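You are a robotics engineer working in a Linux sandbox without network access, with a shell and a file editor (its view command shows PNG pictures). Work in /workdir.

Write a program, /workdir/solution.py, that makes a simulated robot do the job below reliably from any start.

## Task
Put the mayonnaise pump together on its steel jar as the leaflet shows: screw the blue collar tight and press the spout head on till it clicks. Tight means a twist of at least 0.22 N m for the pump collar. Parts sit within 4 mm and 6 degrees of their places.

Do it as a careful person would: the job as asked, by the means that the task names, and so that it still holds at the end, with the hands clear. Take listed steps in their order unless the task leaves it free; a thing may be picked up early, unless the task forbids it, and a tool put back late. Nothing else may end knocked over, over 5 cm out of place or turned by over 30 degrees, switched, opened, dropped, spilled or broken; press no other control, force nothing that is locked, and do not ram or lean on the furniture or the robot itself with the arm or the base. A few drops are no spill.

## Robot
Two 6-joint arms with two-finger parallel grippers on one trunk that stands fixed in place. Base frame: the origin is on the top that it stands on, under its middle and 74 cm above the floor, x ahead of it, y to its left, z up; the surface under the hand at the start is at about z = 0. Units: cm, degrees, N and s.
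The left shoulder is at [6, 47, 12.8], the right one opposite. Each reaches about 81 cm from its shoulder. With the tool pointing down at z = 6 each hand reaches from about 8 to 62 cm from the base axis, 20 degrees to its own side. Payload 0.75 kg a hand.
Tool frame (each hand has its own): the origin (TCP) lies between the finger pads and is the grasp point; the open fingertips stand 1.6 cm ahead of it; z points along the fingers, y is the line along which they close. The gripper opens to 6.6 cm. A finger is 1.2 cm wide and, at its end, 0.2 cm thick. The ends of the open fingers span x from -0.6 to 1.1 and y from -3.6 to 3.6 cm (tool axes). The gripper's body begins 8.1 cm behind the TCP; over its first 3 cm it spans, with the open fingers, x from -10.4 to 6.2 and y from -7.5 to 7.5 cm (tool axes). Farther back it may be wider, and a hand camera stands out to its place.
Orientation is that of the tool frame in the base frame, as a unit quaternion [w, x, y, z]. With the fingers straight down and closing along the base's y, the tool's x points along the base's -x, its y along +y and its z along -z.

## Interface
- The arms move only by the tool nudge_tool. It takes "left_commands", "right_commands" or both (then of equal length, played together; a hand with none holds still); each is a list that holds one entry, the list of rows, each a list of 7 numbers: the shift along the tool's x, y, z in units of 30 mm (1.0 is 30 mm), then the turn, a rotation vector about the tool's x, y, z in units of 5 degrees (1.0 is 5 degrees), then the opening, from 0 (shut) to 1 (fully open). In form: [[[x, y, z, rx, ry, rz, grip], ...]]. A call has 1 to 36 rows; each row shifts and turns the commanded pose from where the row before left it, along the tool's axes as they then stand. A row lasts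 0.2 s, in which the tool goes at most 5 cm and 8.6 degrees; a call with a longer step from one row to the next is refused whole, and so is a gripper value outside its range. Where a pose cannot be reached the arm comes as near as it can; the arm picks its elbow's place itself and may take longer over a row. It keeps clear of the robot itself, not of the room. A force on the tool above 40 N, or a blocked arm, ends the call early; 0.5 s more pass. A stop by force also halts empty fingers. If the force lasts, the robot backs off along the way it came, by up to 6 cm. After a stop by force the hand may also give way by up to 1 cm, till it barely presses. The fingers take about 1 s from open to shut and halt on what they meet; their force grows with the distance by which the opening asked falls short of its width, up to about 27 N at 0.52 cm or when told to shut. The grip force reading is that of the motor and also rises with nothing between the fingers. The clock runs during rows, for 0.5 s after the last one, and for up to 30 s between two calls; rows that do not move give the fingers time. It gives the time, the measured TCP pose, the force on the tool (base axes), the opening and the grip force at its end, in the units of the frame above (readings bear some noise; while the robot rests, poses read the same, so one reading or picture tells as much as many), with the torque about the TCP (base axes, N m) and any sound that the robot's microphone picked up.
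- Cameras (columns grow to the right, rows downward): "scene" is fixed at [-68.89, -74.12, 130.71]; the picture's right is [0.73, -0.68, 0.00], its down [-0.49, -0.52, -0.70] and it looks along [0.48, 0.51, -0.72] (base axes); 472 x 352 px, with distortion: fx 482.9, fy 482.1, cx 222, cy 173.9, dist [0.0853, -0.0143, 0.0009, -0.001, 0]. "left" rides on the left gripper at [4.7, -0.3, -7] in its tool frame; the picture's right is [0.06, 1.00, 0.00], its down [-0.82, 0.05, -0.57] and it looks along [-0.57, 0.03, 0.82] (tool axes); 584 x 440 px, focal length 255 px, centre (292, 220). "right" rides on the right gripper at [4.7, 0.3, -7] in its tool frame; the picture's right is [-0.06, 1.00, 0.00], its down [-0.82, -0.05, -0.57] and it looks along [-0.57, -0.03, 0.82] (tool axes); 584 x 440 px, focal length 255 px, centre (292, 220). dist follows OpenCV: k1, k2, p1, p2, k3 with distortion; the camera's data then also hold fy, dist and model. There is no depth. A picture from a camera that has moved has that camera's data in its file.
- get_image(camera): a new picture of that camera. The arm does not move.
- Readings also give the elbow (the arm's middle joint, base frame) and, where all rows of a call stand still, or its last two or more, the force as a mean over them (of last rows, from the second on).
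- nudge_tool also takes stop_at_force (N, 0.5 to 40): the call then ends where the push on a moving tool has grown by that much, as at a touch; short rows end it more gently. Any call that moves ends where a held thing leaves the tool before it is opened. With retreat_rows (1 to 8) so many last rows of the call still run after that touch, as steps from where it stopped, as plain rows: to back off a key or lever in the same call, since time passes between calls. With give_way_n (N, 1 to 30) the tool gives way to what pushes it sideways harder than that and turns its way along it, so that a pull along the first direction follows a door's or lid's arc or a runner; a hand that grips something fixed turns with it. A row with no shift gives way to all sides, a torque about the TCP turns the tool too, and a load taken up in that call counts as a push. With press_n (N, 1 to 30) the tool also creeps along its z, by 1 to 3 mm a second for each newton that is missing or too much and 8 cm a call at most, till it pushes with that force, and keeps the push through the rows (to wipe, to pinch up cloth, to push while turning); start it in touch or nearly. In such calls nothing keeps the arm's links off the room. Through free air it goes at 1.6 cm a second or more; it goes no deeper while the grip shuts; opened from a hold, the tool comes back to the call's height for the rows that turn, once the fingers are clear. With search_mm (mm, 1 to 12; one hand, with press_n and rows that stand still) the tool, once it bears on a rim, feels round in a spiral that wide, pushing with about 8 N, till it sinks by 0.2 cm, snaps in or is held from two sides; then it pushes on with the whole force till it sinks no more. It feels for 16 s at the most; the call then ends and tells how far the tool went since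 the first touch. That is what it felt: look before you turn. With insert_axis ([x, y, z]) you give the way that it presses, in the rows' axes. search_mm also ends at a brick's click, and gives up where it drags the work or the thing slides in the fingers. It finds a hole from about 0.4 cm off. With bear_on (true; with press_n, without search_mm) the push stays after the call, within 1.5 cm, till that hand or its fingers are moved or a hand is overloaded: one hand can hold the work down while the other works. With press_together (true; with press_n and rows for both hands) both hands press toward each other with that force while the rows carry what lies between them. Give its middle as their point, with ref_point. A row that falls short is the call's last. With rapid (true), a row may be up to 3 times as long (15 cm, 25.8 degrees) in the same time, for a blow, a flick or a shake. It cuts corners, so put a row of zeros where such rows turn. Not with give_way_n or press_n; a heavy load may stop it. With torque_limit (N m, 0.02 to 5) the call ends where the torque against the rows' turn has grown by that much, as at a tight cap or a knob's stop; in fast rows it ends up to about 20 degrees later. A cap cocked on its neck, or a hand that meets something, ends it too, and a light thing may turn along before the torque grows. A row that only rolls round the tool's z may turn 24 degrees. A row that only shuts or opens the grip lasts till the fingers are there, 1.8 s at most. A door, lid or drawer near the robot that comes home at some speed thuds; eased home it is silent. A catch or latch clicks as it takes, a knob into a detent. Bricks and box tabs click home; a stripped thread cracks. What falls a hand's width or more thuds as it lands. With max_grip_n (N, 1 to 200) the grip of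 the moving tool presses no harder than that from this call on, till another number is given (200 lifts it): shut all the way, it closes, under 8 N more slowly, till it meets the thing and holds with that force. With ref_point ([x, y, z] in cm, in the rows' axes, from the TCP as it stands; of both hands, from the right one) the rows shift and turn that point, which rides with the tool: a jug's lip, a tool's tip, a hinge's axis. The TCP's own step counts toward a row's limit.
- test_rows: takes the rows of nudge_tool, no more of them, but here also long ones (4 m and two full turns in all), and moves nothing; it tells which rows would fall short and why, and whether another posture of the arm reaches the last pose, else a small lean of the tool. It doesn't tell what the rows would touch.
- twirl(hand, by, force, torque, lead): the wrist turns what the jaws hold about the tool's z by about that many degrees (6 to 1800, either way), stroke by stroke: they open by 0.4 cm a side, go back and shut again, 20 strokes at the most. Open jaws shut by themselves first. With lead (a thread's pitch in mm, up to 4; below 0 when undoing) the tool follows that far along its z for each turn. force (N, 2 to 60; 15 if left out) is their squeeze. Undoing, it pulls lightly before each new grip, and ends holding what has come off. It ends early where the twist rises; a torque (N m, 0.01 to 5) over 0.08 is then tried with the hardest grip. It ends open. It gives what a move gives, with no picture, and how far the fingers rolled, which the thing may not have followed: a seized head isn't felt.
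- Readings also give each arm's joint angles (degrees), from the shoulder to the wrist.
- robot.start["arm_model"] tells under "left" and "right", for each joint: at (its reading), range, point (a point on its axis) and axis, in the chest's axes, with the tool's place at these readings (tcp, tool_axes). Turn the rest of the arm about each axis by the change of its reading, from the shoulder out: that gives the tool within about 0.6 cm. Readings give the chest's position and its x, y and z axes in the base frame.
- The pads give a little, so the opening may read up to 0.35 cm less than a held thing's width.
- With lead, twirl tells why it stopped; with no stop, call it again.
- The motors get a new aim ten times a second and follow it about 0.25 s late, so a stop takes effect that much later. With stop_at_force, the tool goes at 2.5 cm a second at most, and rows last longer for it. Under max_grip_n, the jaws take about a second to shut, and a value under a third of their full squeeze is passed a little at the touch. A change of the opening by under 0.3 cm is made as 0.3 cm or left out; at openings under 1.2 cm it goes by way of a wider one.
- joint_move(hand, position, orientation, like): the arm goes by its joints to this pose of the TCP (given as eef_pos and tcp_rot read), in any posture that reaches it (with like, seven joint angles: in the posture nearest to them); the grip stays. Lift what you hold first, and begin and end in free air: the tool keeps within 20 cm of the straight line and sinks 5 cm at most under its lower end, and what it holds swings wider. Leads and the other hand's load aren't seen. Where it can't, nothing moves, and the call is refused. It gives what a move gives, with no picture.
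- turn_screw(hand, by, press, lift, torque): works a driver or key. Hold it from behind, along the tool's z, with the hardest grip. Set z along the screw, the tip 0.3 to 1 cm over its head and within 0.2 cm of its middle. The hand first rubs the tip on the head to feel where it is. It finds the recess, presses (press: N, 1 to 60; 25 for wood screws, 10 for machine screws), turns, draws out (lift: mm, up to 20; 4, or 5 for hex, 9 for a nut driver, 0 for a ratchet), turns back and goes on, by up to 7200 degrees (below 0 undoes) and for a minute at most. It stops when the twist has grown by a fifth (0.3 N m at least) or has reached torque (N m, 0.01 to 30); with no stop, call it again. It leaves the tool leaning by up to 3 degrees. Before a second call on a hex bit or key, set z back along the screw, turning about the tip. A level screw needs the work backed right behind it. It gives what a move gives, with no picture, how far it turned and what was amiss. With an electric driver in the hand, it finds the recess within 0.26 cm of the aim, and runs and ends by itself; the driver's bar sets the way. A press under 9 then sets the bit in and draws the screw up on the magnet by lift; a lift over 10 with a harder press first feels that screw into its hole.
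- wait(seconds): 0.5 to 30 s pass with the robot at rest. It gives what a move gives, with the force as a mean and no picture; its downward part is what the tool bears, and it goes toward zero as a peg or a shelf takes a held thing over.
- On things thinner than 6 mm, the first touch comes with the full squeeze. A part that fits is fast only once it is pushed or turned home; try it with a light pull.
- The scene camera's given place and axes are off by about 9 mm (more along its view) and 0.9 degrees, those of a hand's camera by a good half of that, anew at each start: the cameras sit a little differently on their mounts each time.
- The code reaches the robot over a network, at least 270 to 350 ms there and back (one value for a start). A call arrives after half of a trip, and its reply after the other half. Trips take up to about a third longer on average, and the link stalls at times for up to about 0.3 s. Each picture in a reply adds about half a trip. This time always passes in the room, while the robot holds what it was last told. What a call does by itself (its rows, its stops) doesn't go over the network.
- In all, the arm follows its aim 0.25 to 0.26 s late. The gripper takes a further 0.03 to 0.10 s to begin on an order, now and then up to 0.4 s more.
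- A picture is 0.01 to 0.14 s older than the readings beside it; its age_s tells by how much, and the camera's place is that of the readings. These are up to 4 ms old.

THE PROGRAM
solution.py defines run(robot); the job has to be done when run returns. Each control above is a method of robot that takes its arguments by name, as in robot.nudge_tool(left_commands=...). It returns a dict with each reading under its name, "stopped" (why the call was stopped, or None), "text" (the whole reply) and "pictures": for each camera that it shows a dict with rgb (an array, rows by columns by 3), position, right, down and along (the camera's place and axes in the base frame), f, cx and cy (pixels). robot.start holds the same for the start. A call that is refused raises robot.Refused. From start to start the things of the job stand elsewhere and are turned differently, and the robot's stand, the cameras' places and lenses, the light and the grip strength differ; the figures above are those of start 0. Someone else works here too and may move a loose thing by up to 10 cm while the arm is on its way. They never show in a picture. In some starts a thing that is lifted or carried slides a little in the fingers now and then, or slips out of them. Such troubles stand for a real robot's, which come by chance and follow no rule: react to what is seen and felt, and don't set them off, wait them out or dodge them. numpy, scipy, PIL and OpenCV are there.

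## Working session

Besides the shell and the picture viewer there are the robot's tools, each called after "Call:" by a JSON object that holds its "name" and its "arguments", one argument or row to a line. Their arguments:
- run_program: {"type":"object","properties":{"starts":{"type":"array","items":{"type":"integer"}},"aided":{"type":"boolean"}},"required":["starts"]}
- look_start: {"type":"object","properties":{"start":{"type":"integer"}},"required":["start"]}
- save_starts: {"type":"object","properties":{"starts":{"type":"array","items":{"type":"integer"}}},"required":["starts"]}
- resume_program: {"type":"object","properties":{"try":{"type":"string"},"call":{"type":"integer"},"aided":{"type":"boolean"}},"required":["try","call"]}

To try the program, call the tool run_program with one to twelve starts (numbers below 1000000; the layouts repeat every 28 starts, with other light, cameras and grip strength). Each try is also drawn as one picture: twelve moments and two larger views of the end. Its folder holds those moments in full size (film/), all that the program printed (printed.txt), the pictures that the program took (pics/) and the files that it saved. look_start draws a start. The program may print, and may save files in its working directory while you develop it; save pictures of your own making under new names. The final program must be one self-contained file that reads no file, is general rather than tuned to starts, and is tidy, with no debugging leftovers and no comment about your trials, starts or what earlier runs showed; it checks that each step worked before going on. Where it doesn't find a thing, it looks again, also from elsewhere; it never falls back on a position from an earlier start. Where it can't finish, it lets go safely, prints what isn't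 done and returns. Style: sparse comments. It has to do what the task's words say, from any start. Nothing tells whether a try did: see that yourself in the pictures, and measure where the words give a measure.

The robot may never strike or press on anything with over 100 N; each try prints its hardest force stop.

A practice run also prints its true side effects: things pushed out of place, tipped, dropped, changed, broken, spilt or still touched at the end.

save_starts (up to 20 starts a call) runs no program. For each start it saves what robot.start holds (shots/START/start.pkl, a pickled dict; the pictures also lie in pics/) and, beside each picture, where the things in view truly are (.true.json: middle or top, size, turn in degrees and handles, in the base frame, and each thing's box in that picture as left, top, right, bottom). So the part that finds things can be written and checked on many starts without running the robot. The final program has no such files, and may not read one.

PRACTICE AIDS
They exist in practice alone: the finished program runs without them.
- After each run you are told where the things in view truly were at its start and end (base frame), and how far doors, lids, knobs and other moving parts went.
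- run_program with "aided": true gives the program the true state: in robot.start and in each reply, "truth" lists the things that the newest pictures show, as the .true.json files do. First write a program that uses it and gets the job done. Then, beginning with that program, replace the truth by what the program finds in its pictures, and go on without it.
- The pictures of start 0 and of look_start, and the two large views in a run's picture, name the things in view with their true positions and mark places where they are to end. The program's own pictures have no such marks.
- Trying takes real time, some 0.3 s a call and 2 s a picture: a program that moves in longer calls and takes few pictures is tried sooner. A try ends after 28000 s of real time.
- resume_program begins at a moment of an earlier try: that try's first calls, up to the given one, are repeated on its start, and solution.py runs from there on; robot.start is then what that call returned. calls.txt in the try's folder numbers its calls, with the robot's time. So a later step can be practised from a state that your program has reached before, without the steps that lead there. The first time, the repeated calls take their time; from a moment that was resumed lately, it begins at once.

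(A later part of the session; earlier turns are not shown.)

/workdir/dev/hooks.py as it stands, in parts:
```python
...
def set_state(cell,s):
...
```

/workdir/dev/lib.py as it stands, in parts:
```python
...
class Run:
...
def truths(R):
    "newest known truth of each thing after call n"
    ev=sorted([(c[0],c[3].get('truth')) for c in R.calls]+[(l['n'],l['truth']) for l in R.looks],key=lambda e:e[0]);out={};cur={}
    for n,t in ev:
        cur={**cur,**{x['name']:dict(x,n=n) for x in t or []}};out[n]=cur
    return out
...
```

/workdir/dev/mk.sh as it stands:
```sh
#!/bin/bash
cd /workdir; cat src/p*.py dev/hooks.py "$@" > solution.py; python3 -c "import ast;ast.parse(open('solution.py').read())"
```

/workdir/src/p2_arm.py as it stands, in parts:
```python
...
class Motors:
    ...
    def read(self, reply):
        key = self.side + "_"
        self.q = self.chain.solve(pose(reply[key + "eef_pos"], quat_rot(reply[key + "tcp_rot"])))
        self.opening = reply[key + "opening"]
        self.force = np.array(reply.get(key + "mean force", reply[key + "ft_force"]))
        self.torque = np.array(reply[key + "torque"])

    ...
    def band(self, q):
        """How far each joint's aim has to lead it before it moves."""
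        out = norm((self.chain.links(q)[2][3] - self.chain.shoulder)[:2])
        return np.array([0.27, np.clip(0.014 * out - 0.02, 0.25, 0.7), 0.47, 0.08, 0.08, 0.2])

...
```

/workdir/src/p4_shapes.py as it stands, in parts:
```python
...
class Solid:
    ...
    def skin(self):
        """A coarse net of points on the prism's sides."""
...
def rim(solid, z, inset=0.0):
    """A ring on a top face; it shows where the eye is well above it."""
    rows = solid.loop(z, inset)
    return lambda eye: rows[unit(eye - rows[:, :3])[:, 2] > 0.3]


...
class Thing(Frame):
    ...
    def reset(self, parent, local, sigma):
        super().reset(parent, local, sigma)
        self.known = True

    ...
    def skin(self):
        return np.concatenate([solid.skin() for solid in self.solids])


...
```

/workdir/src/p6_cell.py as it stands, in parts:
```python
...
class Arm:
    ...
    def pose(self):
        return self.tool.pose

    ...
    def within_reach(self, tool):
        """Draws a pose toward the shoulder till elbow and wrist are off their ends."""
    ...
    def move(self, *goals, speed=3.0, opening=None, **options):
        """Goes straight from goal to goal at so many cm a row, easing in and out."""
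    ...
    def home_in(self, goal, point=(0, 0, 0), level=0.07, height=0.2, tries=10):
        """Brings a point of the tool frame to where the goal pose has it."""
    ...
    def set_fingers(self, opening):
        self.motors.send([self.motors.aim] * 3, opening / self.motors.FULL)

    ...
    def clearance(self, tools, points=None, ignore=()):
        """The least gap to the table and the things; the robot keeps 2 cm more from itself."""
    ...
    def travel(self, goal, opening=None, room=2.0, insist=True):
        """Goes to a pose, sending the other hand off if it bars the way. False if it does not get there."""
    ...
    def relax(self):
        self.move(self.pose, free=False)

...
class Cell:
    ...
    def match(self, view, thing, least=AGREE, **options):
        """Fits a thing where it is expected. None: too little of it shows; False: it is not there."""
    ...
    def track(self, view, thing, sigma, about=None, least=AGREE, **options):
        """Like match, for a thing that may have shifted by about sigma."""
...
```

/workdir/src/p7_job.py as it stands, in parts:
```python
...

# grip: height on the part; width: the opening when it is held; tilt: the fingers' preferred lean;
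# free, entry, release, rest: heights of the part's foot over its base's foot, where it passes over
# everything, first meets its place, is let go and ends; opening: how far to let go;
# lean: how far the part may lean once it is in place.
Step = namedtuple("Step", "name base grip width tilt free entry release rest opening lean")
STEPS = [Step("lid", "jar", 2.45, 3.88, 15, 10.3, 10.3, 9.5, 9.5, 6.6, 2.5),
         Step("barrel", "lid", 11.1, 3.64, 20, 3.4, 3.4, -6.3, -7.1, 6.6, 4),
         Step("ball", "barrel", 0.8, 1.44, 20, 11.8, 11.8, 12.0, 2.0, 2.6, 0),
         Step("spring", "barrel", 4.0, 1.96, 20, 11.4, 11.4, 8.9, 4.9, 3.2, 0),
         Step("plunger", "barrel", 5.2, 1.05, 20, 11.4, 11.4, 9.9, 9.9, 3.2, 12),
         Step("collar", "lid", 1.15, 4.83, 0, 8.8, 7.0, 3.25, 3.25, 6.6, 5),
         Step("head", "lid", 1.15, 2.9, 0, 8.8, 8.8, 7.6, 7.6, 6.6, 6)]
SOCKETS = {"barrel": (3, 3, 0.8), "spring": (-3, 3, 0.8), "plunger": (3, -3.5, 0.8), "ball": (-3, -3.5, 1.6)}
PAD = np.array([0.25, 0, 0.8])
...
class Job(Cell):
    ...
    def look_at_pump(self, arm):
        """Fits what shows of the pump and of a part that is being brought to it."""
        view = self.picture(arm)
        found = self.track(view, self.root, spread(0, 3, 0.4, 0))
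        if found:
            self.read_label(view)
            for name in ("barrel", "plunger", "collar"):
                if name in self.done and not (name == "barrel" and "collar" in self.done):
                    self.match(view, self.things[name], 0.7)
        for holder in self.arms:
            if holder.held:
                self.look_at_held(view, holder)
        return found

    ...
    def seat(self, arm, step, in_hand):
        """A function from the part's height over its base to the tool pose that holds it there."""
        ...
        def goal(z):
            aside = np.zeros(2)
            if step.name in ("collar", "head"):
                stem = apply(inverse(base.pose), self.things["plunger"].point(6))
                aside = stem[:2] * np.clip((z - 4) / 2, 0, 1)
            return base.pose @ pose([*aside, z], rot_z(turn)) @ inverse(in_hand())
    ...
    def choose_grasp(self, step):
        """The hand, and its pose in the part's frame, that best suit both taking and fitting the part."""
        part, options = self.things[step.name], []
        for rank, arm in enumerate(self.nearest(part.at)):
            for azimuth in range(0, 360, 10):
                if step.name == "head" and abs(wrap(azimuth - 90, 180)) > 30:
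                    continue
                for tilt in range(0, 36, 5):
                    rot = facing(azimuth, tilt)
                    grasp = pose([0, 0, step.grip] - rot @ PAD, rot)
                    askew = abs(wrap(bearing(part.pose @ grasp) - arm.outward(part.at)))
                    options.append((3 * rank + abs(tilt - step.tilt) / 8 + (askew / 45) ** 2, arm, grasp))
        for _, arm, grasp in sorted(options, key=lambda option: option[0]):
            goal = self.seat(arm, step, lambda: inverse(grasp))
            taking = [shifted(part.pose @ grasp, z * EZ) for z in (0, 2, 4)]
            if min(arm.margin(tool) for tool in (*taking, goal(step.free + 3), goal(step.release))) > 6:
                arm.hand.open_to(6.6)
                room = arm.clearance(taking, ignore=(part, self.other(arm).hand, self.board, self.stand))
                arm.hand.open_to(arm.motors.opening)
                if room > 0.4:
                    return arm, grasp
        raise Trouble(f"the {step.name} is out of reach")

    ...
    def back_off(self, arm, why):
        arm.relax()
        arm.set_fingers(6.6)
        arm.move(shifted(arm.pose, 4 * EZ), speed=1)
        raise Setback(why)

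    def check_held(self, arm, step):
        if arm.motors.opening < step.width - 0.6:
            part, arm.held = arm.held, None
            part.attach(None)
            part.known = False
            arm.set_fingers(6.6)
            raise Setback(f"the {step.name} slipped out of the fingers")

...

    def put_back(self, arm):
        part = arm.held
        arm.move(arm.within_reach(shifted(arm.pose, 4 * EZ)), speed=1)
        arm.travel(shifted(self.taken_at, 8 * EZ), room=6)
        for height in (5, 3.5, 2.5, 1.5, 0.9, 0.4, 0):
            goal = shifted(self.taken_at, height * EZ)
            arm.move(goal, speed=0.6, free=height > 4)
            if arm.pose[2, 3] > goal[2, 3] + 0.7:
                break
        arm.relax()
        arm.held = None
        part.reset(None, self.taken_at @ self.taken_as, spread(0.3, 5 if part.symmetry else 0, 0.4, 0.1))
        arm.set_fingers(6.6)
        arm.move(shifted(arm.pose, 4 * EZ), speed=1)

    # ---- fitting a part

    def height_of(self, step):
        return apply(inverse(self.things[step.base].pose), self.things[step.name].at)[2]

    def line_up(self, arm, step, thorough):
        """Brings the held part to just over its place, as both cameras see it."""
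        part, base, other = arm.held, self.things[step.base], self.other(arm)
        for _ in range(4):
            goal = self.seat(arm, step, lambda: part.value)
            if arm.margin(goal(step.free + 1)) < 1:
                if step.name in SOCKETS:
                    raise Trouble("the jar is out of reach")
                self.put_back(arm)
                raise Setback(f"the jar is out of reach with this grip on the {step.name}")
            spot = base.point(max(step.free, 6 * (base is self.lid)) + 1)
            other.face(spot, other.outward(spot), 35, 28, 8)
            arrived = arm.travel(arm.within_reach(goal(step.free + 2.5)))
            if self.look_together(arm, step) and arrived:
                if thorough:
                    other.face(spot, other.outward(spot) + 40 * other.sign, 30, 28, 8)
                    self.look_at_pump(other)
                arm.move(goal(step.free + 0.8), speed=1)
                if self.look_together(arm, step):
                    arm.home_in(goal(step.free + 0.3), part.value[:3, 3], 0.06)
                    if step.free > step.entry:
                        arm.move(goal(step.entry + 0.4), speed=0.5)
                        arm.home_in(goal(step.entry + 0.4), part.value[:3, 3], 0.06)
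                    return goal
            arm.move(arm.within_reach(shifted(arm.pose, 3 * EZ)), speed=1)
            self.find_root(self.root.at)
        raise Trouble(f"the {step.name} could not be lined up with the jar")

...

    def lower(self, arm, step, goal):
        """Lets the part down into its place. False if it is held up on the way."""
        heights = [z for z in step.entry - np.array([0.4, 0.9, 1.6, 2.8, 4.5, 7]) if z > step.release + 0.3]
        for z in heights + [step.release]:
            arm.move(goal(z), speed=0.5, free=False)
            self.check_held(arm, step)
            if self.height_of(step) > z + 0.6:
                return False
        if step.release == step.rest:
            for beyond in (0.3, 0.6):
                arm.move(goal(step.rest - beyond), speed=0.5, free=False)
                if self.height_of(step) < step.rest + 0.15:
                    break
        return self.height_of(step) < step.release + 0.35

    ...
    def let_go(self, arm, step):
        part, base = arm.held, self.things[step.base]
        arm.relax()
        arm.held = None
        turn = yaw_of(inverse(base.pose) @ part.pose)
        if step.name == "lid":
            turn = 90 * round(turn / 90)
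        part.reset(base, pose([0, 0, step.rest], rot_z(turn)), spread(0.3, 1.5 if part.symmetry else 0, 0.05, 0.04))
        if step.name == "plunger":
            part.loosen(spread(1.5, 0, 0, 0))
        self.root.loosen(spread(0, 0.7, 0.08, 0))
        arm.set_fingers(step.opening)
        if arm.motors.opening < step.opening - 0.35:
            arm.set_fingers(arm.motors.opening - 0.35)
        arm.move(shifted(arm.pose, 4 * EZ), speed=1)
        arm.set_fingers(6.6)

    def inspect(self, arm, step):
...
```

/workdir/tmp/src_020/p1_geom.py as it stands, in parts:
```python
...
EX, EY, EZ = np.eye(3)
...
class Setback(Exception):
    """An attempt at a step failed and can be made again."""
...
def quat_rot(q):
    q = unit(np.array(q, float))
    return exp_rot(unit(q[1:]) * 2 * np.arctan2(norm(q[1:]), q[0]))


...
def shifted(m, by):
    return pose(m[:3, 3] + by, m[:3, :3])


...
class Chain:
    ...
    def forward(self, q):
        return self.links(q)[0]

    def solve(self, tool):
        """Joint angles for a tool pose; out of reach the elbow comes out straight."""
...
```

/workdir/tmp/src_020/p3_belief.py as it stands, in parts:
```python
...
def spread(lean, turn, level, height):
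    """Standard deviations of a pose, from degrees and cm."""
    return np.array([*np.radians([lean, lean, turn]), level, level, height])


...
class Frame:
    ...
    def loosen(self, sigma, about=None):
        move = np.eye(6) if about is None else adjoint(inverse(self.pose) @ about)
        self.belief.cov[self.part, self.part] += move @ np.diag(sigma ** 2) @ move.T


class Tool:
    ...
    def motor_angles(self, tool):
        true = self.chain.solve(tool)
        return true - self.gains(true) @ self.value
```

```bash
cd /workdir/dev; sed -n '/== collar 0/,$p' ../runs/025_start62/log.txt | cut -c1-170; python3 - <<'E'
from lib import *
R=Run('025_start62');T=truths(R)
for c in R.calls:
    if 240<=c[0]<=253 or 280<=c[0]<=288:
        r=c[3];t=T[c[0]];h=t['pump collar'];p=t['pump plunger'];l=np.array(t['pump lid']['centre'])
        print(c[0],np.array(r['left_eef_pos']),'aim',c[4][0][:3,3],np.array(r['left_joint angles']),np.array(r['left_ft_force']),'collar',np.array(h['centre'])-l,h.get('tilt'),'pl',np.array(p['centre'])-l,p.get('tilt'))
E
```

```text
[225] == collar 0 t=473
[225] grasp left az -80 tilt 0 collar [ 8.31 28.56  0.79] yaw -0.0 lean 0.0
[227] look left left hand 0.96/96 board 0.99/73 collar 0.97/72
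[230] look left left hand 0.96/96 board 1.00/43 collar 0.89/65
[233] look left board 1.00/39 collar 0.98/53
[235] look left board 1.00/62 collar 0.93/50
[238] look left stand 0.00/0 board 0.00/0 lid 1.00/49 barrel 0.26/6 plunger 0.00/0 collar 0.85/44 collar 0.87/45
[239] look right right hand 0.85/85 stand 0.00/0 lid 0.92/35 barrel 0.85/52 plunger 0.90/53 collar 0.98/50
[241] look left stand 1.00/11 board 0.00/0 lid 1.00/46 barrel 0.53/9 plunger 0.00/0 collar 0.90/47
[242] look right right hand 0.84/84 stand 0.00/0 lid 0.92/35 barrel 0.85/52 plunger 0.76/28 collar 1.00/46
[247] lined [0.02 0.12 7.52] lean 0.3 yaw 4.0 in hand [ 0.2  -0.    0.74] [-0.01 -0.   -1.  ]
[252] lowered collar False [ 0.11 -0.35  4.34] lean 1.5 yaw 4.0 F [ 2.  -8.9 13.1]
[255] look left stand 0.00/0 board 0.00/0 lid 1.00/47 barrel 0.27/7 plunger 0.00/0 collar 0.88/46
[256] look right right hand 0.85/85 stand 0.00/0 lid 0.92/35 barrel 0.85/52 plunger 0.22/13 collar 0.98/49
[258] look right right hand 0.92/92 stand 0.94/16 lid 0.93/37 barrel 0.88/53 plunger 0.29/17 collar 0.84/32 collar 0.92/33
[260] look left stand 0.00/0 board 0.00/0 lid 1.00/46 barrel 0.25/5 plunger 0.00/0 collar 0.88/46
[261] look right right hand 0.92/92 stand 0.88/15 lid 0.93/37 barrel 0.90/54 plunger 0.38/14 collar 0.97/33
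[265] lined [0.04 0.17 7.29] lean 0.2 yaw 4.3 in hand [ 0.2  -0.    0.74] [-0.01 -0.01 -1.  ]
[267] lowered collar False [0.11 0.12 6.79] lean 1.0 yaw 4.2 F [ 1.  -4.2  6.5]
[271] look left stand 0.00/0 board 0.00/0 lid 1.00/51 barrel 0.27/6 plunger 0.00/0 collar 0.88/46
[272] look right right hand 0.86/86 stand 0.00/0 lid 0.94/46 barrel 0.82/50 plunger 0.39/23 collar 0.96/48
[274] look right right hand 0.91/91 stand 0.94/16 lid 0.95/38 barrel 0.87/52 plunger 0.25/15 collar 0.88/35 collar 0.83/34
[276] look left stand 0.00/0 board 0.00/0 lid 1.00/46 barrel 0.26/5 plunger 0.00/0 collar 0.90/47
[277] look right right hand 0.92/92 stand 0.94/16 lid 0.95/38 barrel 0.87/52 plunger 0.41/15 collar 0.97/34
[282] lined [0.03 0.16 7.55] lean 0.0 yaw 4.2 in hand [ 0.2  -0.    0.74] [-0.01 -0.01 -1.  ]
[287] lowered collar False [ 0.13 -0.25  4.22] lean 1.3 yaw 4.4 F [-1.3  6.1  5.1]
[291] look left stand 0.00/0 board 0.00/0 lid 1.00/48 barrel 0.25/6 plunger 0.00/0 collar 0.90/47
[292] look right right hand 0.87/87 stand 0.00/0 lid 0.94/46 barrel 0.85/52 plunger 0.92/54 collar 0.98/50
[294] look right right hand 0.91/91 stand 0.94/16 lid 0.95/38 barrel 0.88/53 plunger 0.79/45 collar 0.86/31 collar 0.94/33
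[296] look left stand 0.00/0 board 0.00/0 lid 1.00/43 barrel 0.79/19 plunger 0.00/0 collar 0.94/49
[297] look right right hand 0.91/91 stand 0.94/16 lid 0.93/37 barrel 0.95/53 plunger 0.74/26 collar 0.97/33
[310] lined [0.06 0.3  7.32] lean 0.4 yaw 4.2 in hand [ 0.19 -0.    0.71] [-0.07 -0.01 -1.  ]
[315] lowered collar False [ 0.07 -0.3   4.41] lean 1.6 yaw 4.1 F [-1.7  5.8  4.7]
[316] TROUBLE the collar does not go into its place
[330] NOT DONE ['fit the collar', 'fit the head', 'screw the collar tight']
[330] == end t=685
240 [16.36 -2.93 21.34] aim [16.33 -2.93 21.89] [76.7 31.3  0.  47.4  4.1 98.8  0.9] [ 0.3  0.1 -2.1] collar [0.1 0.  8.7] 1 pl [0.1 0.2 4.1] 0
243 [16.36 -2.9  20.92] aim [16.24 -2.9  21.55] [76.7 30.5  0.  49.5  4.  97.   0.9] [  4.5 -17.7   5.9] collar [0.1 0.  8.3] 0 pl [0.1 0.2 4.1] 0
244 [16.3  -2.88 21.13] aim [16.17 -2.92 21.83] [76.9 30.1  0.  49.9  3.7 96.6  0.9] [  5.5 -20.7   6.1] collar [0.  0.  8.5] 0 pl [0.1 0.2 4.1] 0
245 [16.23 -2.72 19.51] aim [16.26 -2.95 20.03] [76.9 29.5  0.  54.   3.7 93.7  0.9] [-3.3 10.7 -5.9] collar [0.  0.2 6.9] 0 pl [0.1 0.2 4.1] 0
246 [16.27 -2.85 19.53] aim [16.32 -3.09 20.04] [76.9 29.5  0.  53.9  3.7 93.4  0.9] [-1.3  6.3 -4.4] collar [0.  0.1 6.9] 0 pl [0.1 0.2 4.1] 0
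247 [16.3  -2.97 19.58] aim [16.35 -3.16 20.04] [76.9 29.5  0.  53.9  3.7 93.1  0.9] [-1.1  7.  -5. ] collar [0.1 0.  6.9] 0 pl [0.1 0.2 4.1] 0
248 [16.38 -3.13 18.74] aim [16.37 -3.25 18.82] [76.8 29.7  0.  55.2  3.9 91.5  0.9] [-0.6  1.1  1.1] collar [ 0.2 -0.1  6.1] 0 pl [0.1 0.1 4.1] 1
249 [16.43 -3.21 18.4 ] aim [16.28 -3.25 18.68] [76.8 29.7  0.  55.7  3.8 90.7  0.9] [ 1.9 -9.   3.2] collar [ 0.2 -0.2  5.8] 1 pl [0.2 0.  4.1] 3
250 [16.43 -3.3  17.41] aim [16.27 -3.32 17.99] [76.8 29.7  0.  57.6  3.7 88.8  0.9] [  3.2 -11.9   2.8] collar [ 0.2 -0.3  4.8] 1 pl [ 0.2 -0.1  4.1] 5
251 [16.41 -3.39 16.53] aim [16.2  -3.47 16.8 ] [76.9 29.7  0.  59.3  3.8 87.   0.9] [ 1.3 -4.3  1.6] collar [ 0.2 -0.4  3.9] 1 pl [ 0.2 -0.2  4.1] 7
252 [16.39 -3.49 16.45] aim [16.23 -3.52 15.67] [76.9 29.1  0.  60.5  3.8 85.4  0.9] [ 2.  -8.9 13.1] collar [ 0.2 -0.5  3.8] 2 pl [ 0.2 -0.3  4.1] 9
253 [16.41 -3.3  21.33] aim [16.41 -3.2  21.87] [76.8 31.3  0.  47.4  3.9 97.7  0.9] [  3.4 -17.6   5.6] collar [ 0.2 -0.4  8.7] 0 pl [ 0.3 -0.1  4.1] 6
280 [16.3  -2.88 21.22] aim [16.32 -2.86 21.49] [76.7 30.2  0.  49.5  4.1 96.9  1. ] [ 2.4 -9.4  4. ] collar [0.  0.1 8.6] 0 pl [ 0.2 -0.1  4.1] 6
281 [16.27 -2.7  19.01] aim [16.24 -2.87 19.66] [76.8 29.4  0.  55.1  4.  92.8  0.8] [ 0.1  3.2 -4.1] collar [0.  0.3 6.4] 1 pl [ 0.2 -0.1  4.1] 6
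282 [16.34 -2.87 19.57] aim [16.37 -3.14 19.87] [76.8 29.4  0.  54.   3.9 93.2  1. ] [-2.6 14.3 -7. ] collar [0.1 0.1 7. ] 0 pl [ 0.2 -0.1  4.1] 6
283 [16.36 -3.15 18.85] aim [16.36 -3.12 19.19] [76.8 29.4  0.  55.4  4.  91.3  1. ] [  3.  -12.7   5.5] collar [ 0.1 -0.2  6.2] 1 pl [ 0.2 -0.1  4.1] 6
284 [16.39 -3.12 18.21] aim [16.39 -3.14 18.7 ] [76.8 29.4  0.  56.6  3.9 90.2  1. ] [ 1.7 -6.7  0.7] collar [ 0.2 -0.1  5.6] 0 pl [0.1 0.1 4.1] 2
285 [16.4  -3.26 17.5 ] aim [16.33 -3.21 18.01] [76.8 29.4  0.  58.   4.  88.6  1. ] [  1.8 -10.1   2.3] collar [ 0.1 -0.3  4.9] 1 pl [ 0.1 -0.1  4.1] 4
286 [16.41 -3.25 16.4 ] aim [16.31 -3.34 16.62] [76.8 29.5  0.  60.   3.9 86.6  1. ] [ 0.2  0.9 -0.1] collar [ 0.2 -0.2  3.8] 1 pl [ 0.2 -0.1  4.1] 6
287 [16.43 -3.32 16.29] aim [16.33 -3.39 15.5 ] [76.7 28.9  0.  61.2  4.  85.1  1. ] [-1.3  6.1  5.1] collar [ 0.2 -0.3  3.7] 2 pl [ 0.2 -0.2  4.1] 7
288 [16.46 -2.9  21.71] aim [16.37 -3.11 21.89] [76.6 30.1  0.  48.7  3.9 97.3  0.9] [-3.5 16.5 -7.8] collar [0.2 0.  9.1] 3 pl [0.  0.1 4.1] 0
```

```bash
cd /workdir/dev; python3 - <<'E'
from lib import *
R=Run('025_start62');c=R.cell;ch=c.left.chain
set_state(c,R.by[242]['after']);arm=c.left;step=STEPS[5]
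goal=c.seat(arm,step,lambda:arm.held.value)
print('bias',arm.motors.bias,'band',arm.motors.band(arm.motors.q))
Z={240:9.6,243:9.1,244:9.1,245:7.4,246:7.4,247:7.4,248:6.6,249:6.1,250:5.4,251:4.2,252:3.25}
for k in R.calls:
    if k[0] in Z:
        r=k[3];q=ch.solve(pose(r['left_eef_pos'],quat_rot(r['left_tcp_rot'])));t=arm.tool.motor_angles(goal(Z[k[0]]))
        print(k[0],'target',t,'cmd-t',ch.solve(k[4][0])-t,'q-t',q-t,'miss',ch.forward(q)[:3,3]-ch.forward(t)[:3,3])
E
```

```text
bias [ 0.24 -0.25 -0.18 -0.75 -0.21  0.34] band [0.27 0.68 0.47 0.08 0.08 0.2 ]
240 target [-76.84  30.51  48.14  -3.77  98.28  -1.09] cmd-t [ 0.39  0.1  -0.67 -1.04  0.21  0.43] q-t [ 0.18  0.7  -0.68 -0.41  0.48  0.12] miss [ 0.04 -0.1  -0.26]
243 target [-76.84  30.25  49.56  -3.77  97.12  -1.08] cmd-t [ 0.16 -0.45 -0.04 -0.67 -0.29  0.36] q-t [ 0.14  0.1   0.19 -0.28 -0.3   0.06] miss [ 0.05 -0.06 -0.18]
244 target [-76.84  30.25  49.56  -3.77  97.12  -1.08] cmd-t [ 0.01 -0.53 -0.46 -0.51 -0.05  0.43] q-t [-0.06 -0.34  0.53  0.09 -0.64  0.17] miss [-0.01 -0.04  0.03]
245 target [-76.85  29.6   53.92  -3.76  93.4   -1.08] cmd-t [ 0.21 -0.33 -0.58 -0.72  0.17  0.37] q-t [-0.09 -0.28  0.26  0.1   0.13  0.08] miss [-0.08  0.14  0.11]
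246 target [-76.85  29.6   53.92  -3.76  93.4   -1.08] cmd-t [ 0.21 -0.33 -0.58 -0.66 -0.29  0.37] q-t [-0.06 -0.22  0.12  0.06 -0.11  0.11] miss [-0.04  0.01  0.13]
247 target [-76.85  29.6   53.92  -3.76  93.4   -1.08] cmd-t [ 0.21 -0.33 -0.58 -0.61 -0.48  0.37] q-t [-0.07 -0.26  0.11  0.1  -0.47  0.11] miss [-0.01 -0.11  0.18]
248 target [-76.85  29.42  55.77  -3.76  91.75  -1.07] cmd-t [ 0.3   0.33 -0.89 -0.83 -0.19  0.34] q-t [ 0.1   0.19 -0.54 -0.22 -0.23  0.1 ] miss [ 0.07 -0.25  0.14]
249 target [-76.85  29.34  56.86  -3.76  90.73  -1.07] cmd-t [ 0.13 -0.08 -0.9  -0.67 -0.22  0.34] q-t [ 0.08  0.27 -0.98 -0.08 -0.05  0.14] miss [ 0.12 -0.33  0.3 ]
250 target [-76.88  29.37  58.15  -3.76  89.42  -1.09] cmd-t [ 0.13 -0.08 -0.9  -0.67 -0.23  0.34] q-t [ 0.02  0.29 -0.46  0.09 -0.6   0.2 ] miss [ 0.13 -0.36  0.01]
251 target [-76.93  29.54  60.15  -3.76  87.24  -1.14] cmd-t [ 0.13 -0.08 -0.9  -0.83 -0.26  0.34] q-t [ 0.07  0.05 -0.66 -0.02 -0.4   0.36] miss [ 0.13 -0.35  0.32]
252 target [-76.94  29.63  61.82  -3.76  85.49  -1.14] cmd-t [ 0.13  0.12 -0.91 -0.75 -0.27  0.33] q-t [ 0.03 -0.59 -1.21 -0.03 -0.11  0.23] miss [ 0.12 -0.42  1.19]
```

```bash
cd /workdir/dev; sed -n '/== head 0/,$p' ../runs/025_start49/log.txt | cut -c1-170; python3 - <<'E'
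from lib import *
R=Run('025_start49');T=truths(R)
n0=dict(R.marks)['head 0']['n'];n1=dict(R.marks)['head 1']['n']
for c in R.calls:
    if n0+8<=c[0]<=n1:
        r=c[3];t=T[c[0]];h=t['spout head'];print(c[0],np.array(r['left_eef_pos']),np.array(r['left_ft_force']),r['left_opening'],h['centre'],h.get('tilt'),h['yaw'],h['n'],t['draining board']['centre'],t['draining board']['yaw'])
E
```

```text
[355] == head 0 t=751
[355] grasp left az -27 tilt 15 head [14.58 14.31  0.8 ] yaw -87.2 lean 0.0
[357] look left left hand 0.95/95 board 1.00/52 stand 0.00/0 head 0.84/107 head 0.84/107 head 1.00/34
[360] look left left hand 0.96/96 board 1.00/41 stand 0.00/0 head 0.80/107 head 0.80/106 head 0.93/38
[362] look left board 1.00/34 stand 0.00/0 head 0.84/83 head 0.85/84 head 0.97/37
[364] look left board 1.00/21 stand 0.00/0 head 0.64/63 head 0.62/61 head 0.84/32 head 0.79/31
[367] look left stand 1.00/36 board 0.00/0 lid 1.00/27 plunger 0.84/21 collar 0.78/52 head 0.26/25 head 0.35/40
[368] look right right hand 0.76/76 stand 0.00/0 lid 0.94/30 plunger 0.98/42 collar 1.00/70 head 0.18/16 head 0.36/30
[381] SETBACK the head slid in the fingers
[381] == head 1 t=814
[381] grasp left az -27 tilt 15 head [14.55 14.4   0.83] yaw -86.9 lean 0.0
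[383] look left left hand 0.92/92 board 0.00/0 stand 0.00/0 head 0.86/114 head 0.87/116 head 1.00/40
[388] look left left hand 0.94/94 board 0.00/0 stand 0.00/0 head 0.71/93 head 0.73/96 head 1.00/40
[396] look left board 0.00/0 stand 0.00/0 head 0.77/77 head 0.75/74 head 1.00/39
[398] look left board 0.00/0 head 0.67/67 head 0.75/77 head 0.97/38
[400] look left stand 1.00/36 board 0.00/0 lid 1.00/27 plunger 0.86/25 collar 0.97/65 head 0.79/77 head 0.81/79 head 1.00/38
[401] look right right hand 0.76/76 stand 0.00/0 lid 0.94/30 plunger 0.98/42 collar 1.00/70 head 0.78/71 head 0.79/73
[403] look left stand 0.90/36 board 0.00/0 lid 1.00/25 plunger 0.94/15 collar 0.91/49 head 0.73/72 head 0.74/73 head 0.97/37
[404] look right right hand 0.77/77 stand 0.00/0 lid 0.94/30 plunger 0.96/26 collar 1.00/70 head 0.67/62 head 0.68/63
[413] lined [0.06 0.01 9.24] lean 0.2 yaw -0.1 in hand [0.33 0.06 0.91] [-0.23  0.02 -0.97]
[420] SOUND snap
[420] lowered head True [ 0.14 -0.04  7.63] lean 0.3 yaw -0.1 F [-0.9 -2.9 11.7]
[425] look left left hand 0.83/83 stand 0.83/55 board 0.00/0 lid 0.98/47 head 0.77/96 head 0.76/94 head 1.00/33
[426] look right right hand 0.77/77 stand 0.00/0 lid 0.91/29 head 0.81/119 head 0.84/125
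[426] inspected head [0.03 0.01 7.62] lean 0.3 yaw -0.8
[428] == end t=897
363 [13.66 13.93  7.07] [ 0.2  0.  -2.3] 2.79 [10.9, 13.9, 6.3] 0 -88.0 363 [11.2, 20.9, 0.4] -87.0
365 [13.68 13.89  7.14] [ 0.3 -0.8 -3. ] 2.79 [10.9, 13.8, 6.4] 0 -88.0 365 [11.2, 20.9, 0.4] -87.0
366 [12.86 -8.28 22.33] [-0.5  4.5 -2.2] 2.79 [11.3, -7.5, 18.9] 57 -127.0 366 [11.2, 20.9, 0.4] -87.0
369 [12.74 -7.48 25.88] [ 1.  -4.3 -0.2] 2.79 [11.1, -6.6, 22.4] 57 -128.0 369 [11.2, 20.9, 0.4] -87.0
370 [14.18 13.03 11.82] [0.1 2.3 0.8] 2.79 [12.7, 12.4, 8.6] 57 -99.0 370 [11.2, 20.9, 0.4] -87.0
371 [13.87 13.96 10.49] [ 0.3 -4.6 -1.4] 2.79 [12.4, 13.5, 7.2] 56 -100.0 371 [11.2, 20.9, 0.4] -87.0
372 [14.32 13.7   8.05] [1.3 1.8 5.4] 2.75 [12.6, 13.2, 4.9] 54 -100.0 372 [11.1, 20.9, 0.4] -87.0
373 [14.12 13.89  6.21] [ 2.8 -0.9  5.7] 2.71 [11.8, 13.7, 4.1] 33 -94.0 373 [9.7, 21.9, 0.4] -90.0
374 [14.15 13.8   5.23] [1.3 0.9 6. ] 2.69 [11.7, 13.7, 3.6] 24 -93.0 374 [9.3, 22.1, 0.4] -91.0
375 [14.12 13.83  4.09] [ 1.9 -3.7  4.8] 2.69 [11.5, 13.8, 2.9] 14 -92.0 375 [9.0, 22.3, 0.4] -91.0
376 [14.14 13.86  3.52] [ 1.7 -0.9  6.6] 2.69 [11.6, 13.8, 2.6] 10 -92.0 376 [9.0, 22.4, 0.4] -92.0
377 [14.19 13.85  2.96] [ 1.9 -2.7  3.6] 2.69 [11.6, 13.8, 2.3] 5 -92.0 377 [9.0, 22.4, 0.4] -92.0
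378 [14.14 13.86  2.59] [-0.4  3.4  4.4] 2.69 [11.6, 13.8, 2.0] 2 -92.0 378 [8.9, 22.5, 0.4] -92.0
379 [14.15 13.9   2.59] [0.5 5.7 6. ] 2.69 [11.6, 13.8, 2.0] 2 -92.0 379 [8.9, 22.5, 0.4] -92.0
380 [14.09 13.79  2.62] [-0.7  3.6  2.3] 6.57 [12.3, 15.2, 1.9] 0 -91.0 380 [9.5, 23.8, 0.4] -90.0
381 [13.75 13.97  6.06] [ 0.  -1.2 -1.7] 6.59 [12.3, 15.2, 1.9] 0 -91.0 381 [9.5, 23.8, 0.4] -90.0
```

```bash
cd /workdir; python3 - <<'E'
def sub(f,a,b,n=1):
    s=open(f).read();assert s.count(a)>=1,(f,a);open(f,'w').write(s.replace(a,b) if n==0 else s.replace(a,b,n))
def between(f,a,b,new):
    s=open(f).read();i=s.index(a);j=s.index(b,i);open(f,'w').write(s[:i]+new+s[j:])
f='src/p7_job.py'
between(f,'# grip: height','SOCKETS =','''# grip: height on the part; width: the opening when it is held; tilt: the fingers' preferred lean;
# free, rims, release, rest: heights of the part's foot over its base's foot, at which it passes over
# everything, meets a rim, is let go and ends; opening: how far to let go; lean: how far it may lean in place.
Step = namedtuple("Step", "name base grip width tilt free rims release rest opening lean")
STEPS = [Step("lid", "jar", 2.45, 3.88, 15, 10.3, [10.3], 9.5, 9.5, 6.6, 2.5),
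         Step("barrel", "lid", 11.1, 3.64, 20, 3.4, [3.4], -6.3, -7.1, 6.6, 4),
         Step("ball", "barrel", 0.8, 1.44, 20, 11.8, [11.8], 12.0, 2.0, 2.6, 0),
         Step("spring", "barrel", 4.0, 1.96, 20, 11.4, [11.4], 8.9, 4.9, 3.2, 0),
         Step("plunger", "barrel", 5.2, 1.05, 20, 11.4, [11.4], 9.9, 9.9, 3.2, 12),
         Step("collar", "lid", 1.15, 4.83, 0, 8.8, [7.0, 4.3], 3.25, 3.25, 6.6, 5),
         Step("head", "lid", 1.15, 2.9, 0, 8.8, [8.8], 7.6, 7.6, 6.6, 6)]
''')
sub(f,"np.clip((z - 4) / 2, 0, 1)","np.clip((z - 4.8) / 2, 0, 1)")
sub(f,'''                    arm.home_in(goal(step.free + 0.3), part.value[:3, 3], 0.06)
                    if step.free > step.entry:
                        arm.move(goal(step.entry + 0.4), speed=0.5)
                        arm.home_in(goal(step.entry + 0.4), part.value[:3, 3], 0.06)
                    return goal
''','''                    arm.home_in(goal(step.free + 0.3), part.value[:3, 3], 0.06)
                    return goal
''')
between(f,'    def lower(','        if step.release == step.rest:','''    def lower(self, arm, step, goal):
        """Lets the part down into its place, centring it over each rim. False if it is held up on the way."""
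        for rim_height, end in zip(step.rims, [z + 0.4 for z in step.rims[1:]] + [step.release]):
            if rim_height < step.free:
                arm.move(goal(rim_height + 0.4), speed=0.5)
                arm.home_in(goal(rim_height + 0.4), arm.held.value[:3, 3], 0.06)
            for z in [z for z in rim_height - np.array([0.4, 0.9, 1.6, 2.8, 4.5, 7]) if z > end + 0.3] + [end]:
                arm.move(goal(z), speed=0.5, free=False)
                self.check_held(arm, step)
                if self.height_of(step) > z + 0.6:
                    return False
''')
sub(f,"step.entry","step.free",0)
sub(f,"arm.move(goal(step.free + 2.5), speed=0.8, free=False)","arm.move(goal(step.free + 1.5), speed=0.8, free=False)")
between(f,'    def put_back(','    # ---- fitting a part','''    def put_back(self, arm):
        """Sets a part down where it was taken; the head on an arc round its spout's tip, which may hang down."""
        part, foot = arm.held, self.taken_at @ self.taken_as
        angles = np.radians([65, 52, 40, 30, 21, 14, 9.5])
        for spout in (-foot[:3, 1] * (part.name == "head"), np.zeros(3)):
            way = [shifted(self.taken_at, 8 * (1 - np.cos(a)) * spout + (8 * np.sin(a) - 1.15) * EZ) for a in angles]
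            if arm.clearance(way[:3], arm.hand.skin()) > 1:
                break
        arm.move(arm.within_reach(shifted(arm.pose, 4 * EZ)), speed=1)
        arm.travel(shifted(way[0], 2 * EZ), room=6)
        for goal in way:
            arm.move(goal, speed=0.6, free=goal is way[0])
            if arm.pose[2, 3] > goal[2, 3] + 0.7:
                break
        arm.held = None
        part.reset(None, foot, spread(0.3, 5 if part.symmetry else 0, 0.4, 0.1))
        self.board.loosen(spread(0, 1.5, 0.3, 0))
        self.withdraw(arm, arm.motors.opening + 1.5)

    def withdraw(self, arm, opening):
        """Opens the fingers so far, or as far as there is room, and takes the hand up and away."""
        arm.relax()
        arm.set_fingers(min(opening, 6.6))
        if arm.motors.opening < min(opening, 6.6) - 0.35:
            arm.set_fingers(arm.motors.opening - 0.35)
        arm.move(shifted(arm.pose, 4 * EZ), speed=1)
        arm.set_fingers(6.6)

''')
sub(f,'''        arm.relax()
        arm.held = None
        turn =''','''        arm.held = None
        turn =''')
sub(f,'''        arm.set_fingers(step.opening)
        if arm.motors.opening < step.opening - 0.35:
            arm.set_fingers(arm.motors.opening - 0.35)
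        arm.move(shifted(arm.pose, 4 * EZ), speed=1)
        arm.set_fingers(6.6)
''','''        self.withdraw(arm, step.opening)
''')
sub(f,'''        arm.relax()
        arm.set_fingers(6.6)
        arm.move(shifted(arm.pose, 4 * EZ), speed=1)
        raise Setback(why)''','''        self.withdraw(arm, 6.6)
        raise Setback(why)''')
sub(f,'''            for name in ("barrel", "plunger", "collar"):
                if name in self.done and not (name == "barrel" and "collar" in self.done):
                    self.match(view, self.things[name], 0.7)
''','''            if "collar" in self.done:
                self.match(view, self.things["plunger"], 0.7)
                self.match(view, self.things["collar"], 0.7)
            elif "barrel" in self.done:
                self.match(view, self.things["barrel"], 0.7)
                if "plunger" in self.done:
                    self.track(view, self.things["plunger"], spread(4, 0, 0.05, 0), least=0.7)
''')
E
sed -n '/def press/,/def inspect/p' src/p7_job.py; grep -n "entry" src/*.py dev/hooks.py dev/full.py
```

```text
    def press(self, arm, step, goal):
        """Pushes the head down its stem till it clicks, keeping it level as the arm yields."""
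        snaps, righting = self.snaps, np.zeros(3)
        for z in np.arange(min(step.free - 0.4, self.height_of(step)), step.rest - 3, -0.4):
            arm.move(pose(goal(z)[:3, 3], exp_rot(righting) @ goal(z)[:3, :3]), speed=0.4, free=False)
            righting = (righting + 0.8 * log_rot(goal(z)[:3, :3] @ arm.pose[:3, :3].T)).clip(-0.07, 0.07)
            self.check_held(arm, step)
            if self.snaps > snaps or self.height_of(step) < step.rest + 0.1:
                return True
            if self.height_of(step) > step.free - 0.2 and z < step.free - 0.9 or arm.motors.force[2] > 32:
                break
        return False

    def let_go(self, arm, step):
        part, base = arm.held, self.things[step.base]
        arm.held = None
        turn = yaw_of(inverse(base.pose) @ part.pose)
        if step.name == "lid":
            turn = 90 * round(turn / 90)
        part.reset(base, pose([0, 0, step.rest], rot_z(turn)), spread(0.3, 1.5 if part.symmetry else 0, 0.05, 0.04))
        if step.name == "plunger":
            part.loosen(spread(1.5, 0, 0, 0))
        self.root.loosen(spread(0, 0.7, 0.08, 0))
        self.withdraw(arm, step.opening)

    def inspect(self, arm, step):
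src/p2_arm.py:57:        """Leads the joints along a list of motor angles, one entry a row."""
src/p5_sight.py:181:        for _, placed in sorted(found, key=lambda entry: -entry[0]):
src/p7_job.py:74:            best = max(best, (sum(view.fit(part)[1] for part in parts), state), key=lambda entry: entry[0])
```

```bash
cd /workdir; dev/mk.sh dev/full.py
```

```text
(no output)
```

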